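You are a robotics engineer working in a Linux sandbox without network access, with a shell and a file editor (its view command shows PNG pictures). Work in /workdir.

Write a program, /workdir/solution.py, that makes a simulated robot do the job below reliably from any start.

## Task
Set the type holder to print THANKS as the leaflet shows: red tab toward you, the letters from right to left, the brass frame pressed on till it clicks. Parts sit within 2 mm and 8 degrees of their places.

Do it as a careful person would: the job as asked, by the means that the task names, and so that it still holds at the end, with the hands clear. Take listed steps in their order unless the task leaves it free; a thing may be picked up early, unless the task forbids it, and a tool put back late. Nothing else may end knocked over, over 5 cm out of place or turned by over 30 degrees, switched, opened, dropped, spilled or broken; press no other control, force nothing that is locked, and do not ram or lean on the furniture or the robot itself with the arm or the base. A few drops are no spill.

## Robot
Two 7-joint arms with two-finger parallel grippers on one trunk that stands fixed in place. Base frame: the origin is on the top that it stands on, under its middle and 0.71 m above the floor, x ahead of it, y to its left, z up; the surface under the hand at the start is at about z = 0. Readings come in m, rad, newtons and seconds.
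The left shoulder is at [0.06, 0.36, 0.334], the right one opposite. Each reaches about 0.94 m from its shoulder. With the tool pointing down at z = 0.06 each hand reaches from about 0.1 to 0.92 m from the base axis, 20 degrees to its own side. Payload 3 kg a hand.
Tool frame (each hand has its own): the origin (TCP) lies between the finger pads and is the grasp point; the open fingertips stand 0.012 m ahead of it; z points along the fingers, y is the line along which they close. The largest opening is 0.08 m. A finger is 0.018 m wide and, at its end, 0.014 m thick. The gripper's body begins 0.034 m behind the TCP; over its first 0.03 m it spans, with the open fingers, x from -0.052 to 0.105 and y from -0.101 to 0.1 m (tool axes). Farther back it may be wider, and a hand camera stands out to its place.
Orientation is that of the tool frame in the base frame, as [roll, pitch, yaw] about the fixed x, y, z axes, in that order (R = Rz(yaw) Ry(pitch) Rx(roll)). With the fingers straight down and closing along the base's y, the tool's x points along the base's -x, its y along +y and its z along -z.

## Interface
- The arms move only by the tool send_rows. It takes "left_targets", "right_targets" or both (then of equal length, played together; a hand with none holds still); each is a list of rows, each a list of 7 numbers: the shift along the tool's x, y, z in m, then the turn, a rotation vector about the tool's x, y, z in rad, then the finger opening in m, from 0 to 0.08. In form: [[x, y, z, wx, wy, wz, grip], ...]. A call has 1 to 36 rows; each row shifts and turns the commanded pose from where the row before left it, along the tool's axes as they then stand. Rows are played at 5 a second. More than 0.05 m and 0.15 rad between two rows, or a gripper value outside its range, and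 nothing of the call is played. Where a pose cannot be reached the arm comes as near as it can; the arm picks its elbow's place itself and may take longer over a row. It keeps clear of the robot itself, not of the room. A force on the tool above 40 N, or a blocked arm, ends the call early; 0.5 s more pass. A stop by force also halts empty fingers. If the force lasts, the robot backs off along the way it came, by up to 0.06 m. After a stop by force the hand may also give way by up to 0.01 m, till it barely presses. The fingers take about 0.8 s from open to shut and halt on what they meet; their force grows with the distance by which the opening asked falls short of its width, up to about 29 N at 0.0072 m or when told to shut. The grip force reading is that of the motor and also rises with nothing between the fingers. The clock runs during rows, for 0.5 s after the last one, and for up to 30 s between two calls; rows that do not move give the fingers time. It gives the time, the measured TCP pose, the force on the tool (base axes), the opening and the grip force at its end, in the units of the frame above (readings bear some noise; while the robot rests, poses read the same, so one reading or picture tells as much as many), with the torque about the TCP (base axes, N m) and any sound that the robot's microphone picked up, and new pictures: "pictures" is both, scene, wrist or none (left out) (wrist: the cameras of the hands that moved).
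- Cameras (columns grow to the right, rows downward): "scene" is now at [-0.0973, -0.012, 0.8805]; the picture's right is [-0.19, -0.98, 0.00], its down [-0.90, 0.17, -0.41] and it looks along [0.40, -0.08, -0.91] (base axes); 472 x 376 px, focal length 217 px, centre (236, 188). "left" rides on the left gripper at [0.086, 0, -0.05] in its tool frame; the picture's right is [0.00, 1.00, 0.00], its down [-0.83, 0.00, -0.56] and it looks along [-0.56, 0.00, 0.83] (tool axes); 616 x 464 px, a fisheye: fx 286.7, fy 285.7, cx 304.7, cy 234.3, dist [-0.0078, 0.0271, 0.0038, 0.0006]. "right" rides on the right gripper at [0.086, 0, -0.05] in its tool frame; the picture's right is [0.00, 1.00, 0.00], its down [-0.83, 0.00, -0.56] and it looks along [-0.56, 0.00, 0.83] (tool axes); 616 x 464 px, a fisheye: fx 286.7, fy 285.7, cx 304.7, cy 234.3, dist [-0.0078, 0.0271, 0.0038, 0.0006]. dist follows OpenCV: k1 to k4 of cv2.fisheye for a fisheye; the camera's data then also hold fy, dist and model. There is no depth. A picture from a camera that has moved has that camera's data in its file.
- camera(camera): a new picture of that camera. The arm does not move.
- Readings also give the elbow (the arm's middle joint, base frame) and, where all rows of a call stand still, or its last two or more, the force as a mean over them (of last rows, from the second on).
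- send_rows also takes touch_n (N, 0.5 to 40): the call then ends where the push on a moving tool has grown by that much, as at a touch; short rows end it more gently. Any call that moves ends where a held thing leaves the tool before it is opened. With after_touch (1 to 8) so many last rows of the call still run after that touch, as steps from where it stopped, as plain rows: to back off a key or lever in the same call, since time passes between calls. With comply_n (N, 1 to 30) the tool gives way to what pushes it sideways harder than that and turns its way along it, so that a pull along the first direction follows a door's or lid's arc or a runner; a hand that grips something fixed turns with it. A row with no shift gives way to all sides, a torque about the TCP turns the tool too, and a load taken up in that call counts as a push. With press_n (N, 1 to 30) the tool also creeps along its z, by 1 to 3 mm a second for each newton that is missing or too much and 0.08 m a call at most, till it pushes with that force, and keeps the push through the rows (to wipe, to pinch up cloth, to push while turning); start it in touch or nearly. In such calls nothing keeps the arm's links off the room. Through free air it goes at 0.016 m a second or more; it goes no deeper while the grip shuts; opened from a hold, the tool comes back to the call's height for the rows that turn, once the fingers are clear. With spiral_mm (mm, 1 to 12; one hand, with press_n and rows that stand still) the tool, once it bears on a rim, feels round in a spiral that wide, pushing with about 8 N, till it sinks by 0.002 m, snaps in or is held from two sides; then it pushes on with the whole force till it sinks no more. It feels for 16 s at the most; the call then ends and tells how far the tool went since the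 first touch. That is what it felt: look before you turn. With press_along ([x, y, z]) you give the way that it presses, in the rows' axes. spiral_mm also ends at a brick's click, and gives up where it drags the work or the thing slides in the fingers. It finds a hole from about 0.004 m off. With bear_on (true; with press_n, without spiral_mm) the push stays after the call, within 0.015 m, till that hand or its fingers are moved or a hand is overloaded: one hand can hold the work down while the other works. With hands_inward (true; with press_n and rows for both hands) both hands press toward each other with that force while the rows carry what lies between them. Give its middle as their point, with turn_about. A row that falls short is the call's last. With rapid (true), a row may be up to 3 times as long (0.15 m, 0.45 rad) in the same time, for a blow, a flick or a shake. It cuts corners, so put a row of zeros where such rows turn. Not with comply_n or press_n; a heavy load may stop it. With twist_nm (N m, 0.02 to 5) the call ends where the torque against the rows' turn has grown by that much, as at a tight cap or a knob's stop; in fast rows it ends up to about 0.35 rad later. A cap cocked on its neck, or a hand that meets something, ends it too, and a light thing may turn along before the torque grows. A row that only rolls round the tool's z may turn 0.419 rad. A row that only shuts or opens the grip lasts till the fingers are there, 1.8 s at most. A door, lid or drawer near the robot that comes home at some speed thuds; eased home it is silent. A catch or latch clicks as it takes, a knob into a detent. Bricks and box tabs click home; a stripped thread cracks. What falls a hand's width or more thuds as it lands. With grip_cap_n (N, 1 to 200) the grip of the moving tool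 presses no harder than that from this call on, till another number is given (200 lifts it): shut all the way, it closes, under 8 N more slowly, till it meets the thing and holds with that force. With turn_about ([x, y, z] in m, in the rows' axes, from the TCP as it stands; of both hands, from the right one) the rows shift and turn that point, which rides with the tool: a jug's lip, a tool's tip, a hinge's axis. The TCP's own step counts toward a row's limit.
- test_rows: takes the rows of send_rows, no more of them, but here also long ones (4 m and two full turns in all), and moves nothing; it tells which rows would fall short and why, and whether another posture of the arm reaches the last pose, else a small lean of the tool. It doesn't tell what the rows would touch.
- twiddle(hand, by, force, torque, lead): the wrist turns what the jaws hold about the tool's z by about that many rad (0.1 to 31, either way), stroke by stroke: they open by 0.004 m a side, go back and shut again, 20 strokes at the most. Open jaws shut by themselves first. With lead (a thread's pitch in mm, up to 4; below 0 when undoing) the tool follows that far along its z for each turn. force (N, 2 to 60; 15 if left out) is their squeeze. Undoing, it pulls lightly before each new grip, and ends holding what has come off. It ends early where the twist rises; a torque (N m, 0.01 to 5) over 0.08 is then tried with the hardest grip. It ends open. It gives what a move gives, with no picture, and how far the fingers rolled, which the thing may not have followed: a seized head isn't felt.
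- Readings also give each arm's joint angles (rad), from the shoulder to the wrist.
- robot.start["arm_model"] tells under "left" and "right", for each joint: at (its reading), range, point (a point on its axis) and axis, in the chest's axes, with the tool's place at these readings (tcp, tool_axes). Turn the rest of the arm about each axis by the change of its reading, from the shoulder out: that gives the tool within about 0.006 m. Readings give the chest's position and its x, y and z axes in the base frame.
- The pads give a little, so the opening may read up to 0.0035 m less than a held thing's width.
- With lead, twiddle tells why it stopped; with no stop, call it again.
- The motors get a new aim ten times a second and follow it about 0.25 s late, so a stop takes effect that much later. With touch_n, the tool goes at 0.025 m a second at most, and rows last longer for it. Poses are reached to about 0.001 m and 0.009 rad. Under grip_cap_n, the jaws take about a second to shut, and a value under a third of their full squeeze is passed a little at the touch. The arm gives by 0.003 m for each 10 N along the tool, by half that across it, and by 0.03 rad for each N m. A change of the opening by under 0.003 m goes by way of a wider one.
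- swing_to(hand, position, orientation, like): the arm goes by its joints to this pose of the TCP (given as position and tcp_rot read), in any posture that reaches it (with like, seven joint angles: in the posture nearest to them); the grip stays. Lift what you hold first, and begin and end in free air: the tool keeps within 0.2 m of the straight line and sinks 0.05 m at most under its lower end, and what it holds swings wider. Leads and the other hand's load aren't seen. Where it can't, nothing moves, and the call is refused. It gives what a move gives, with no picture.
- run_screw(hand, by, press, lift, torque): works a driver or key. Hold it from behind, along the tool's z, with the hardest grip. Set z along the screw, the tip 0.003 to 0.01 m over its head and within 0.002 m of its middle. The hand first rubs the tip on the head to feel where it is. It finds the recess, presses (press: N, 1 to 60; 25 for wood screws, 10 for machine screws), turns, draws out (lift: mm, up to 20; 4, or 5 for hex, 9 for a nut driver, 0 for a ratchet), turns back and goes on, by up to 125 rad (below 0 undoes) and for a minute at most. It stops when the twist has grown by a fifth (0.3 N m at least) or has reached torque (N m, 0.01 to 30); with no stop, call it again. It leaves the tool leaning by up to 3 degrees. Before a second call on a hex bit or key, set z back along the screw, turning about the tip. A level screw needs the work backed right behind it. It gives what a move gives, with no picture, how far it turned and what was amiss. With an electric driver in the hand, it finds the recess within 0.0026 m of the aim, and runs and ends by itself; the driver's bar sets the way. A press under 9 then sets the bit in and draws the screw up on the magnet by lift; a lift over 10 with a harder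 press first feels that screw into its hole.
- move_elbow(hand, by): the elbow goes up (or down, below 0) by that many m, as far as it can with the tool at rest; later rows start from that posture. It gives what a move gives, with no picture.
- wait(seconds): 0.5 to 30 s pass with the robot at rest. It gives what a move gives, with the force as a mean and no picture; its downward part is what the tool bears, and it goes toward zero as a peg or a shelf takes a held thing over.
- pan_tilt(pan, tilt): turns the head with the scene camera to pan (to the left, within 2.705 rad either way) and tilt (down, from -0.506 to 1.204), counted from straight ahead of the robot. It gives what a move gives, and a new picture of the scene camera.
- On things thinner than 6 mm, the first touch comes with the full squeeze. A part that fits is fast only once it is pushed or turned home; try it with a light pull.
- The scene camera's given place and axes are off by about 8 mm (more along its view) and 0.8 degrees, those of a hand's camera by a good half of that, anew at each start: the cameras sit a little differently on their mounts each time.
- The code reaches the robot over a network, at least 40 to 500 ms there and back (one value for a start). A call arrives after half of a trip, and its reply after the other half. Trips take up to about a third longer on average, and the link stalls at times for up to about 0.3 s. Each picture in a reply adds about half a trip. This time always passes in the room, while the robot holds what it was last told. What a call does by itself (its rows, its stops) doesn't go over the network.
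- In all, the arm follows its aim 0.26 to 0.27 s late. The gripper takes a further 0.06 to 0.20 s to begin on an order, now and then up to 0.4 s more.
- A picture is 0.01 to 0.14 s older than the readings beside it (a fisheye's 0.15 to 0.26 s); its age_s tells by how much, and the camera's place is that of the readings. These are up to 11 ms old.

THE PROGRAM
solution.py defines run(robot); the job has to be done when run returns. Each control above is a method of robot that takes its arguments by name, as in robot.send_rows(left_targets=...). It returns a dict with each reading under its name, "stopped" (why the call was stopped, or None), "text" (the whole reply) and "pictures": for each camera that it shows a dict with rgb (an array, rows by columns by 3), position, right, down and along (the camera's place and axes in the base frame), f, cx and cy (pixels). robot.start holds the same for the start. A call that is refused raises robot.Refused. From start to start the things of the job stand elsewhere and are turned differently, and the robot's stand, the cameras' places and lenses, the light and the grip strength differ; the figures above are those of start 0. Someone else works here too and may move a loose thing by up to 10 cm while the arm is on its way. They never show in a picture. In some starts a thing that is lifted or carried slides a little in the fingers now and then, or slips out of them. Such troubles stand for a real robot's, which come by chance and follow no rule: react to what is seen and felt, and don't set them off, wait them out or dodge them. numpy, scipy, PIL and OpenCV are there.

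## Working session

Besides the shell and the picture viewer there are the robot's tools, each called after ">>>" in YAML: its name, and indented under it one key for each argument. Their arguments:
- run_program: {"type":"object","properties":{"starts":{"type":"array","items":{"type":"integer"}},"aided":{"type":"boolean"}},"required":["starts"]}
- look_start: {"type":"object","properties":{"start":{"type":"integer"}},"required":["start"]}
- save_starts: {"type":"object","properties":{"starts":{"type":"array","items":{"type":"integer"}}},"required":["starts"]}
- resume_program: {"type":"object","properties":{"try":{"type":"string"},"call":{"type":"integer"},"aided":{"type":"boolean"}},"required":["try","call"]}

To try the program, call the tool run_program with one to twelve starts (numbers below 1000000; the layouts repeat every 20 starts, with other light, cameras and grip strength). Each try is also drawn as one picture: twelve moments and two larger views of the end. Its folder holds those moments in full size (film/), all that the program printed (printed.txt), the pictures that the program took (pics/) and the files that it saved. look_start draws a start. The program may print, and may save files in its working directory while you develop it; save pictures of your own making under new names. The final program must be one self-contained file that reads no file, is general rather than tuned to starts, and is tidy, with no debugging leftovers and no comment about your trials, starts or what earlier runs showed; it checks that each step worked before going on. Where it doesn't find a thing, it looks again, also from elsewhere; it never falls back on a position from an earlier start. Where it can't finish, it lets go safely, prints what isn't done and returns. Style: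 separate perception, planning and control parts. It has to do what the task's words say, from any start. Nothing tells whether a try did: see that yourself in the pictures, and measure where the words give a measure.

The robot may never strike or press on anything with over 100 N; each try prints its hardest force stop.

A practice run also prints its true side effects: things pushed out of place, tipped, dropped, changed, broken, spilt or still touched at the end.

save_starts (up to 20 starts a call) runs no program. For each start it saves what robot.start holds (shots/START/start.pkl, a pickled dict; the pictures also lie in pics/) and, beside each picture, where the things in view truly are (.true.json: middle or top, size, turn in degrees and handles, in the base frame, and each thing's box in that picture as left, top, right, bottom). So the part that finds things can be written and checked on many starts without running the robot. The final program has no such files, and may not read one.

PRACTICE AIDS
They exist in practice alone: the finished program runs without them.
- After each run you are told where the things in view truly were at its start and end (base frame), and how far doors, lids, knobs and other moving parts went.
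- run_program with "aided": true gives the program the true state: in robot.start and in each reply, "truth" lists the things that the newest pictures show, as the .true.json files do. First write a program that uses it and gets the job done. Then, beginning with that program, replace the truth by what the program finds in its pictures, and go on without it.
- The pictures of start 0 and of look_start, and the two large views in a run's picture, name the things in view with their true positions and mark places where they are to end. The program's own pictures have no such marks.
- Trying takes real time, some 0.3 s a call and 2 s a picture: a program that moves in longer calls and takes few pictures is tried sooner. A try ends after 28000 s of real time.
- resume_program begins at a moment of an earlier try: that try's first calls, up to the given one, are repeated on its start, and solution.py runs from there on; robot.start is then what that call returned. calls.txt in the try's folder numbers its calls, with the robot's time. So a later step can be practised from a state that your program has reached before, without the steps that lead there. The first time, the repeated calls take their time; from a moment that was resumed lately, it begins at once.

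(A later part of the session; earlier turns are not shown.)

View /workdir/v/a.png

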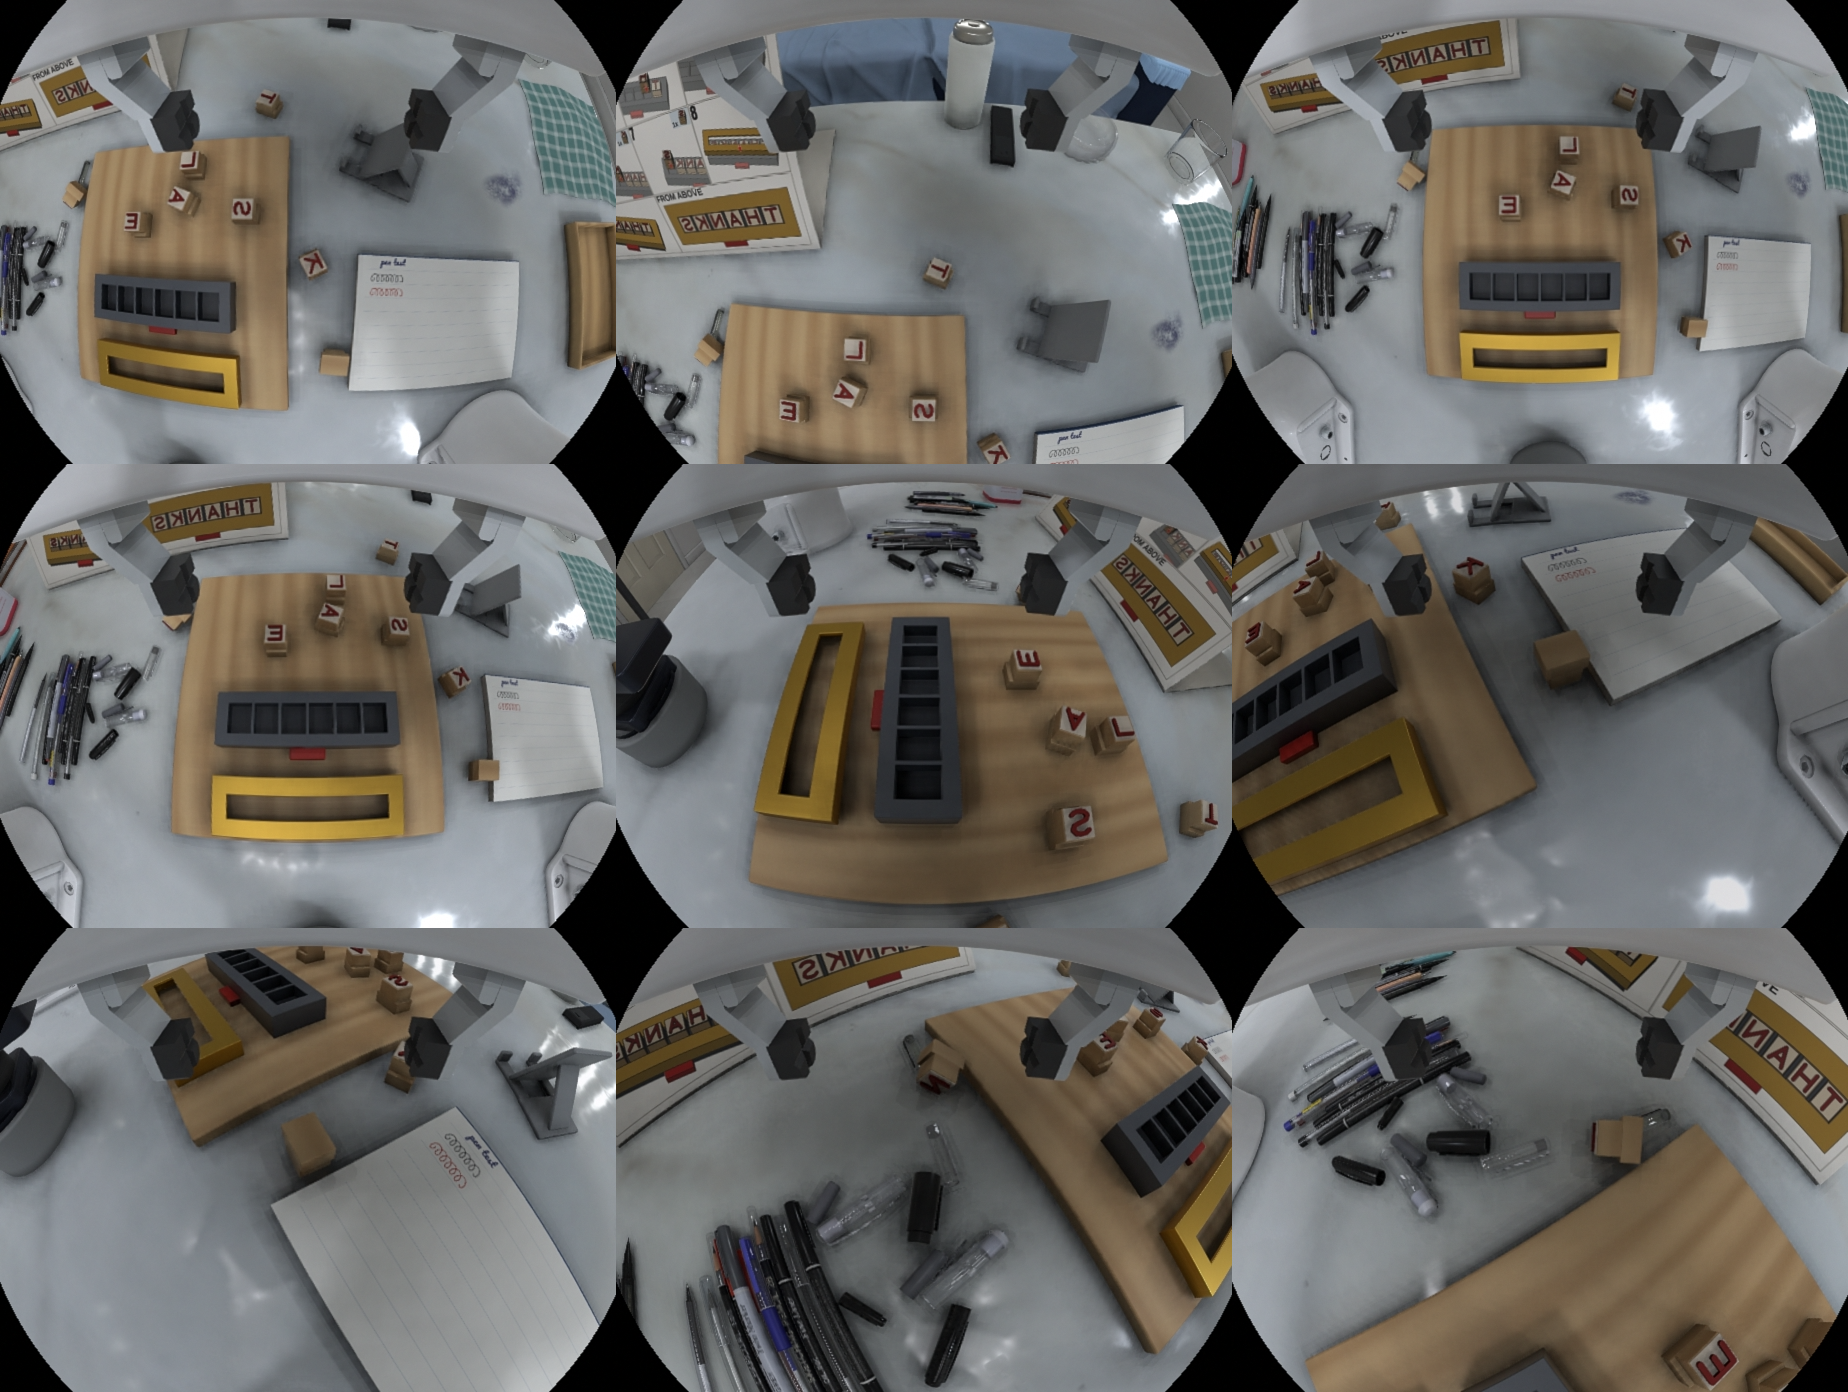

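```bash
cd /workdir && ls -la . dev src runs && cat dev/base.py && cat dev/e5.py
```

```text
.:
total 56
drwxr-xr-x  9 agent agent 4096 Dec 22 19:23 .
drwxr-xr-x 22 root  root  4096 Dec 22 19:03 ..
drwxr-xr-x  2 agent agent 4096 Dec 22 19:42 dev
-rwxr-xr-x  1 agent agent   60 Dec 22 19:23 last.sh
-rw-r--r--  1 agent agent  307 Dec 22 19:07 mont.py
drwxr-xr-x  2 agent agent 4096 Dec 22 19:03 pics
drwxr-xr-x 11 agent agent 4096 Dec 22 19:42 runs
drwxr-xr-x 22 agent agent 4096 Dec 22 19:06 shots
-rw-r--r--  1 agent agent 4937 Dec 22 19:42 solution.py
drwxr-xr-x  2 agent agent 4096 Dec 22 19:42 src
drwxr-xr-x  3 agent agent 4096 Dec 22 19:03 start0
-rw-r--r--  1 agent agent  849 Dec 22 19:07 tab.py
drwxr-xr-x  2 agent agent 4096 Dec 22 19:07 v

dev:
total 44
drwxr-xr-x 2 agent agent 4096 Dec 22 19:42 .
drwxr-xr-x 9 agent agent 4096 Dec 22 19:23 ..
-rw-r--r-- 1 agent agent 3947 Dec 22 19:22 ba0.py
-rw-r--r-- 1 agent agent 3042 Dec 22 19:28 base.py
-rw-r--r-- 1 agent agent 1169 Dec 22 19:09 e1.py
-rw-r--r-- 1 agent agent 1755 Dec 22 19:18 e2.py
-rw-r--r-- 1 agent agent 2104 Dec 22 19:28 e3.py
-rw-r--r-- 1 agent agent 2185 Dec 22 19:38 e4.py
-rw-r--r-- 1 agent agent 2111 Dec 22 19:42 e5.py
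-rw-r--r-- 1 agent agent 1045 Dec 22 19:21 geo0.py
-rw-r--r-- 1 agent agent  388 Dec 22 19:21 t1.py

runs:
total 44
drwxr-xr-x 11 agent agent 4096 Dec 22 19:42 .
drwxr-xr-x  9 agent agent 4096 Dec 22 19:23 ..
drwxr-xr-x  3 agent agent 4096 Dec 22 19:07 002_start1
drwxr-xr-x  4 agent agent 4096 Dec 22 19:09 003_start0
drwxr-xr-x  4 agent agent 4096 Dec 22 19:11 004_start0
drwxr-xr-x  4 agent agent 4096 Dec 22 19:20 005_start0
drwxr-xr-x  4 agent agent 4096 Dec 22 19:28 006_start0
drwxr-xr-x  4 agent agent 4096 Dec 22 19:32 007_start0
drwxr-xr-x  4 agent agent 4096 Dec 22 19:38 008_start6
drwxr-xr-x  4 agent agent 4096 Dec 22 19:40 009_start6
drwxr-xr-x  4 agent agent 4096 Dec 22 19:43 010_start11

src:
total 12
drwxr-xr-x 2 agent agent 4096 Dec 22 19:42 .
drwxr-xr-x 9 agent agent 4096 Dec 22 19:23 ..
-rw-r--r-- 1 agent agent 3668 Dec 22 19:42 a_geometry.py
import pickle, time
import numpy as np
import cv2
from scipy.spatial.transform import Rotation as Rot

def rz(a): return Rot.from_rotvec([0,0,a]).as_matrix()
def ry(a): return Rot.from_rotvec([0,a,0]).as_matrix()
def rx(a): return Rot.from_rotvec([a,0,0]).as_matrix()
DOWN = np.diag([-1.,1.,-1.])
def down(yaw=0., pitch=0., roll=0.):
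    """pitch>0: fingers swing toward tool +x (camera side), camera looks straight down at 34 deg"""
    return rz(np.radians(yaw)) @ DOWN @ ry(np.radians(pitch)) @ rx(np.radians(roll))

class Dev:
    def __init__(s, robot):
        s.r = robot; s.last = robot.start; s.grip = {h: (0.08 if robot.start[h+'_finger_gap']>0.075 else 0.0) for h in ('left','right')}; s.log=[]; s.cmd={}
    def pose(s, h):
        return np.array(s.last[h+'_position']), Rot.from_euler('xyz', s.last[h+'_tcp_rot']).as_matrix()
    def rows(s, h, p, R, step=0.04, turn=0.14, grip=None):
        p0, R0 = s.cmd.get(h) or s.pose(h)
        if grip is not None: s.grip[h]=grip
        w = Rot.from_matrix(R0.T @ R).as_rotvec()
        n = int(max(1, np.ceil(np.linalg.norm(p-p0)/step), np.ceil(np.linalg.norm(w)/turn)))
        rows=[]
        for i in range(n):
            Ri = R0 @ Rot.from_rotvec(w*i/n).as_matrix()
            rows.append([*map(float,Ri.T @ (p-p0)/n), *map(float,w/n), s.grip[h]])
        return rows
    def go(s, h, p, R=None, step=0.04, turn=0.14, grip=None, hold=0, **kw):
        if R is None: R = (s.cmd.get(h) or s.pose(h))[1]
        p=np.array(p,float)
        rows = s.rows(h,p,R,step,turn,grip) + [[0,0,0,0,0,0,s.grip[h]]]*hold
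        while rows:
            s.last = s.r.send_rows(**{h+'_targets': rows[:36]}, **kw); rows=rows[36:]
            if s.last['stopped']: break
        q,Q = s.pose(h)
        s.cmd[h]=None if (s.last['stopped'] or 'press_n' in kw or 'comply_n' in kw) else (p,R)
        extra=[l for l in s.last['text'].split('\n') if not l.startswith(('time_s','left','right_','chest','head','right joints allow','truth'))]
        if extra: print('   >>',extra)
        print(f"t={s.last['time_s']} go {h} {np.round(p,4)} err {np.round((q-p)*1000,1)} rot {np.round(np.degrees(Rot.from_matrix(Q@R.T).as_rotvec()),2)} F {s.last[h+'_contact_force']} gap {s.last[h+'_finger_gap']} ff {s.last[h+'_finger_force']} stop {s.last['stopped']}")
        return s.last
    def pic(s, cam, tag=''):
        got = s.r.camera(camera=cam)
        s.log.append((tag,cam,{**s.last, **got})); return got['pictures'][cam]
    def save(s, name='log.pkl'):
        pickle.dump([(t,c,dict(d)) for t,c,d in s.log], open(name,'wb'))
    def truth(s, name):
        for d in [x[2] for x in s.log[::-1]]+[s.r.start]:
            for t in d['truth']:
                if t['name']==name: return t

CAMP=np.array([0.086,0,-0.051])
def view(target,yaw,pitch,dist,off=0.):
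    """tool pose that puts target on the ray `off` degrees from the optical axis (toward the fingers)"""
    R=down(yaw,pitch); a=np.radians(34.2+off)
    ray=R@np.array([-np.sin(a),0,np.cos(a)])
    return np.array(target)-dist*ray-R@CAMP, R
def run(robot):
    d = Dev(robot)
    hold=d.truth('type holder'); print([t for t in robot.start['truth'] if 'board' in t['name']])
    for a,sg in (('left',1),('right',-1)):
        p=d.pose(a)[0]; d.go(a,[p[0],p[1],0.38]); d.go(a,[0.42,sg*0.45,0.40],down())
    fr=d.truth('letter l block') or d.truth('brass frame')
    import itertools
    # board from the scene picture
    sc=robot.start['pictures']['scene']; x,y=np.meshgrid(np.arange(0.05,0.6,.004),np.arange(-.35,.35,.004),indexing='ij')
    Q=np.stack([x,y,x*0+.012],-1)-sc['position']; z=Q@sc['along']
    im=cv2.remap(sc['rgb'],(Q@sc['right']/z*sc['f']+sc['cx']).astype('f4'),(Q@sc['down']/z*sc['f']+sc['cy']).astype('f4'),1).astype(float)+3
    m=(im[...,0]/im[...,2]>1.45).astype('u1'); m=cv2.morphologyEx(m,cv2.MORPH_CLOSE,np.ones((5,5)))
    n,lab,st,cen=cv2.connectedComponentsWithStats(m); k=1+np.argmax(st[1:,4]); r=cv2.minAreaRect(np.argwhere(lab==k).astype('f4'))
    bx,by=0.05+r[0][0]*.004,-.35+r[0][1]*.004; print('board',bx,by,np.array(r[1])*.004)
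    h='right' if by<0.085 else 'left'; sg=1 if h=='right' else -1
    for (dx,dy,z,yaw,pitch) in [(0.0,-0.15,0.29,0,24),(0.11,-0.09,0.29,0,8),(0.0,0,0.31,0,28),(0.11,0.09,0.29,0,8),(0.0,0.16,0.29,0,24),(-0.08,0.0,0.27,0,16)]:
        R=down(yaw*sg,pitch); p=np.array([bx+dx,by+sg*dy,z])-R@CAMP
        d.go(h,p,R,hold=3,pictures='wrist'); d.log.append(('survey',h,d.last)); print(d.last[h+'_joint angles'])
    t=d.truth('type holder'); H=np.array(t['centre'])+[0.005,0,0.011]
    for yaw,pitch,dist in [(10,25,0.19),(90,0,0.19),(160,20,0.19)]:
        p,R=view(H,yaw*sg,pitch,dist); d.go(h,p,R,hold=3,pictures='wrist'); d.log.append(('calib',h,d.last)); print(d.last[h+'_joint angles'])
    d.go(h,[bx,by,0.16],down(60*sg,10))
    for nm in 'thanks':
        t=d.truth(f'letter {nm} block')
        if t is None or t['tilt']>5:
            c=np.array(t['centre']) if t else np.array([0.2,-0.19,0.01])
            for yaw in (-35,50):
                p,R=view(c,yaw*sg,8,0.165,8); p[0]=min(p[0],0.5); d.go(h,p,R,hold=3,pictures='wrist'); d.log.append(('close'+nm,h,d.last))
    d.save()
```

```bash
cd /workdir && cat src/a_geometry.py && cat dev/geo0.py && cat dev/ba0.py && cat tab.py mont.py last.sh
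```

```text
"""Set the type holder to print THANKS and press the brass frame on.

Parts of the program, in order: geometry, models of the things, perception,
planning, control, and the job itself. Poses are 4 x 4 matrices; lengths are in
metres and angles in radians.
"""
import itertools
from dataclasses import dataclass, field

import cv2
import numpy as np
from scipy import ndimage
from scipy.spatial import cKDTree
from scipy.spatial.transform import Rotation

# =============================================================================
# Geometry
# =============================================================================
MM = 0.001
DEG = np.pi / 180
UP = np.array([0.0, 0.0, 1.0])
FINGERS_DOWN = np.diag([-1.0, 1.0, -1.0, 1.0])
inverse = np.linalg.inv


def pose(position=(0, 0, 0), axes=None):
    result = np.eye(4)
    result[:3, 3] = position
    if axes is not None:
        result[:3, :3] = axes
    return result


def shift(x=0.0, y=0.0, z=0.0):
    return pose((x, y, z))


def turn(x=0.0, y=0.0, z=0.0):
    return pose(axes=Rotation.from_rotvec((x, y, z)).as_matrix())


def nudge(step):
    """The pose of a shift and a rotation vector, six numbers in all."""
    return shift(*step[:3]) @ turn(*step[3:])


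def offset(start, end):
    """The six numbers with start @ nudge(numbers) == end."""
    relative = inverse(start) @ end
    return np.r_[relative[:3, 3], Rotation.from_matrix(relative[:3, :3]).as_rotvec()]


def transform(by, points):
    return np.asarray(points) @ by[:3, :3].T + by[:3, 3]


def placed(like, position):
    return pose(position, like[:3, :3])


def unit(vectors):
    return vectors / (np.linalg.norm(vectors, axis=-1, keepdims=True) + 1e-12)


def wrap(angle):
    return (angle + np.pi) % (2 * np.pi) - np.pi


def distance(a, b):
    return float(np.linalg.norm(a[:3, 3] - b[:3, 3]))


def tilt_of(thing):
    return float(np.arccos(np.clip(thing[2, 2], -1, 1)))


def yaw_of(thing):
    """The turn about the vertical that is left once the tilt is taken out."""
    return float(np.arctan2(thing[1, 0] - thing[0, 1], thing[0, 0] + thing[1, 1]))


def tool_pose(position, yaw=0.0, pitch=0.0):
    """Fingers down; a positive pitch raises the camera's side of the hand."""
    return pose(position) @ turn(z=yaw) @ FINGERS_DOWN @ turn(y=pitch)


def box(x, y, z):
    """A box from its three ranges in mm; one number stands for a centred size."""
    ranges = [(-r / 2, r / 2) if np.isscalar(r) else r for r in (x, y, z)]
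    return np.array(ranges, float).T * MM


def corners(solid):
    return np.array(list(itertools.product(*solid.T)))


def surface_points(solid, spacing):
    counts = np.ceil((solid[1] - solid[0]) / spacing).astype(int) + 1
    axes = [np.linspace(low, high, count) for low, high, count in zip(*solid, counts)]
    points = np.stack(np.meshgrid(*axes, indexing="ij"), -1).reshape(-1, 3)
    return points[(np.isclose(points, solid[0]) | np.isclose(points, solid[1])).any(1)]


def hidden_by(solids, points, eye):
    """Whether one of the boxes cuts the line from each point to the eye."""
    rays = eye - points
    rays = np.where(np.abs(rays) < 1e-9, 1e-9, rays)[:, None]
    first = (solids[:, 0] - points[:, None]) / rays
    second = (solids[:, 1] - points[:, None]) / rays
    enters = np.minimum(first, second).max(2)
    leaves = np.maximum(first, second).min(2)
    return ((enters < leaves) & (leaves > 0) & (enters < 1)).any(1)


def gap_to(solids, points):
    """The distance from each point to the nearest of the boxes."""
    outside = np.maximum(solids[:, 0] - points[:, None], points[:, None] - solids[:, 1])
    return np.linalg.norm(np.maximum(outside, 0), axis=2).min(1)


import numpy as np, cv2, pickle
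from scipy.spatial.transform import Rotation as Rot
np.set_printoptions(precision=4,suppress=True,linewidth=200)
def pose(p,R=np.eye(3)):
    T=np.eye(4); T[:3,:3]=R; T[:3,3]=p; return T
def nudge(v): return pose(v[:3],Rot.from_rotvec(v[3:6]).as_matrix())
def rz(a): return Rot.from_rotvec([0,0,a]).as_matrix()
def app(T,P): return P@T[:3,:3].T+T[:3,3]
inv=np.linalg.inv
def camT(p):
    u,_,vt=np.linalg.svd(np.c_[p['right'],p['down'],p['along']]); return pose(p['position'],u@vt)
def proj(p,Q,di=(0,0,0,0)):
    r=np.hypot(Q[...,0],Q[...,1])+1e-12; th=np.arctan2(r,Q[...,2]); k=p['dist']; t2=th*th
    d=th*(1+t2*(k[0]+di[3]+t2*(k[1]+t2*(k[2]+t2*k[3]))))/r*(1+di[0])
    return np.stack([p['f']*d*Q[...,0]+p['cx']+di[1],p['fy']*d*Q[...,1]+p['cy']+di[2]],-1)
def rect(p,C,T,w,h,res,z=0):
    x,y=np.meshgrid(np.arange(-w/2,w/2,res)+res/2,-(np.arange(-h/2,h/2,res)+res/2))
    uv=proj(p,app(inv(C)@T,np.stack([x,y,x*0+z],-1))).astype(np.float32)
    return cv2.remap(p['rgb'],uv[...,0],uv[...,1],cv2.INTER_CUBIC)
import sys; sys.path[:0]=['.','dev']
from geo0 import *; from mont import mont
from scipy.optimize import least_squares
def rectseg(cx,cy,w,h,z):
    c=[(cx-w/2,cy-h/2,z),(cx+w/2,cy-h/2,z),(cx+w/2,cy+h/2,z),(cx-w/2,cy+h/2,z)]
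    return [(c[i],c[(i+1)%4]) for i in range(4)]
def samples(segs,ns):
    P=[];D=[]
    for (a,b),n in zip(segs,ns):
        a=np.array(a);b=np.array(b); t=np.linspace(.12,.88,n)[:,None]; P.append(a+t*(b-a)); D.append(np.tile((b-a)/np.linalg.norm(b-a),(n,1)))
    return np.vstack(P),np.vstack(D)
def match(img,uv,n,r,pol=None):
    s=np.arange(-r-1,r+1.01,.5); t=np.c_[-n[:,1],n[:,0]]; pr=0
    for k in (-1.5,0,1.5):
        m=(uv[:,None]+s[None,:,None]*n[:,None]+k*t[:,None]).astype(np.float32)
        pr=pr+cv2.remap(img,m[...,0],m[...,1],cv2.INTER_CUBIC)/3
    d=(pr[:,2:]-pr[:,:-2]); s=s[1:-1]
    g=np.linalg.norm(d,axis=2)
    if pol is not None: g=np.where((pol[:,None]*d.sum(2))>=0,g,0)
    i=np.argmax((g*np.exp(-.5*(s/(.7*r))**2))[:,1:-1],1)+1; k=np.arange(len(i))
    for _ in range(2): i=np.clip(i+np.argmax(np.c_[g[k,i-1],g[k,i],g[k,i+1]],1)-1,1,len(s)-2)
    a,b,c=g[k,i-1],g[k,i],g[k,i+1]
    return s[i]+.5*np.clip(.5*(a-c)/np.minimum(a-2*b+c,-1e-6),-.5,.5),b
def hmodel(q):
    W,H,pw,ph,pitch=q
    segs=rectseg(0,0,W,H,0)
    for i in range(6): segs+=rectseg((i-2.5)*pitch,0,pw,ph,0)
    return samples(segs,[30,10,30,10]+[6]*24)
if __name__=='__main__':
  L=[x for x in pickle.load(open('runs/005_start0/log.pkl','rb')) if x[0]=='H']
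  NOM=pose([.086,0,-.051],Rot.from_euler('xyz',[-34.22,0,90],degrees=True).as_matrix())
  for mode in ['cam','tcp']:
   for intr in (0,1):
    V=[]
    for t,c,d in L:
        p=d['pictures'][c]
        tool=camT(p)@inv(NOM) if mode=='cam' else pose(d[c+'_position'],Rot.from_euler('xyz',d[c+'_tcp_rot']).as_matrix())
        V.append((p,tool,np.sqrt(p['rgb'].astype(np.float32))*16))
    T0=pose([0.235,-0.0517,0.034],rz(np.radians(-86)))
    x=np.r_[np.zeros(12),.0209,.0268,.0236,.048,0,0,0,0]; x[6:9]=[-.000,0,0]
    def pr(x,v,extra=None):
        P,D=hmodel([.16,x[15],x[12],x[13],x[14]]); M=inv(v[1]@NOM@nudge(x[6:12]))@T0@nudge(x[:6])
        if extra is not None: M=M@nudge(extra)
        di=x[16:20]*intr*[1,100,100,1]
        uv=proj(v[0],app(M,P),di); t=proj(v[0],app(M,P+1e-4*D),di)-uv; t/=np.linalg.norm(t,axis=1)[:,None]
        return uv,np.c_[t[:,1],-t[:,0]]
    # coarse per-view shift
    ex=[]
    for v in V:
        g=cv2.GaussianBlur(v[2].sum(2),(0,0),1.2); gx=cv2.Sobel(g,5,1,0); gy=cv2.Sobel(g,5,0,1); best=(-1e9,)
        for dx in np.arange(-.009,.0091,.001):
            for dy in np.arange(-.009,.0091,.001):
                uv,n=pr(x,v,[dx,dy,0,0,0,0]); i=np.clip(uv.round().astype(int),0,[615,463]); e=(gx[i[:,1],i[:,0]]*n[:,0]+gy[i[:,1],i[:,0]]*n[:,1])
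                s=np.minimum(abs(e[:80]),100).sum()-np.clip(e[80:],-100,100).sum()
                if s>best[0]: best=(s,[dx,dy,0,0,0,0])
        ex.append(best[1])
    pol=np.r_[np.zeros(80),-np.ones(144)]
    for it,r in enumerate([4,4,3,2,2]):
        O=[]
        for v,e in zip(V,ex):
            uv,n=pr(x,v,e if it==0 else None); s,w=match(v[2],uv,n,r,pol); ok=(w>6)&(uv[:,1]<455)&(uv[:,1]>5)&(uv[:,0]>30)&(uv[:,0]<590)
            O.append((uv+s[:,None]*n,n,ok))
        f=lambda x:np.concatenate([((pr(x,v)[0]-q)*n).sum(1)[ok] for v,(q,n,ok) in zip(V,O)]+[x[16:20]*1e-2])
        R=least_squares(f,x,loss='cauchy',f_scale=.5 if it>1 else 3,x_scale=1e-3); x=R.x
    print(mode,intr,'mad',np.median(abs(R.fun)).round(3),'holder',(T0@nudge(x[:6]))[:3,3],np.degrees(x[3:6]),'mount mm',x[6:9]*1e3,np.degrees(x[9:12]),'\n   dims',x[12:16]*1e3,'intr',x[16:]*[1,100,100,1])
    sh=[]
    for v,(q,n,ok) in zip(V,O):
        R=least_squares(lambda e:((pr(x,v,np.r_[e,0,0,0])[0]-q)*n).sum(1)[ok],np.zeros(3),loss='cauchy',f_scale=.5,x_scale=1e-3); sh.append(np.r_[R.x*1e3,np.median(abs(R.fun))])
    print('   per-view shift sd mm',np.std(sh,0)[:3],'mad after',np.mean(sh,0)[3])
import json,glob,pickle
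for s in range(20):
    th={}
    for c in ['scene','left','right']:
        for t in json.load(open(f'shots/{s}/pics/000_{c}.true.json'))['things']:
            th[t['name']]=t
    st=pickle.load(open(f'shots/{s}/start.pkl','rb'))
    print('== start',s,st['left_position'],st['right_position'],st['head pan, tilt'], st['pictures']['scene']['position'], st['chest position'])
    for n in sorted(th):
        t=th[n]
        if 'letter' in n or 'holder' in n or 'brass' in n or 'leaflet' in n:
            print('   ',n.ljust(18),t['centre'],t['size'],t['yaw'],t['tilt'],t['foot_top_z'], {k:v for k,v in t.items() if k not in ('name','centre','size','yaw','tilt','foot_top_z','box')})
    print('    other:',[(n,th[n]['centre']) for n in sorted(th) if not('letter' in n or 'holder' in n or 'brass' in n or 'leaflet' in n)])
import cv2,sys,numpy as np
def mont(ims,cols):
    h=max(i.shape[0] for i in ims); w=max(i.shape[1] for i in ims)
    rows=(len(ims)+cols-1)//cols
    o=np.zeros((rows*h,cols*w,3),np.uint8)
    for k,i in enumerate(ims):
        o[k//cols*h:k//cols*h+i.shape[0],k%cols*w:k%cols*w+i.shape[1]]=i
    return o
#!/bin/bash
ls -d /workdir/runs/* | sort -V | tail -${1:-1}
```

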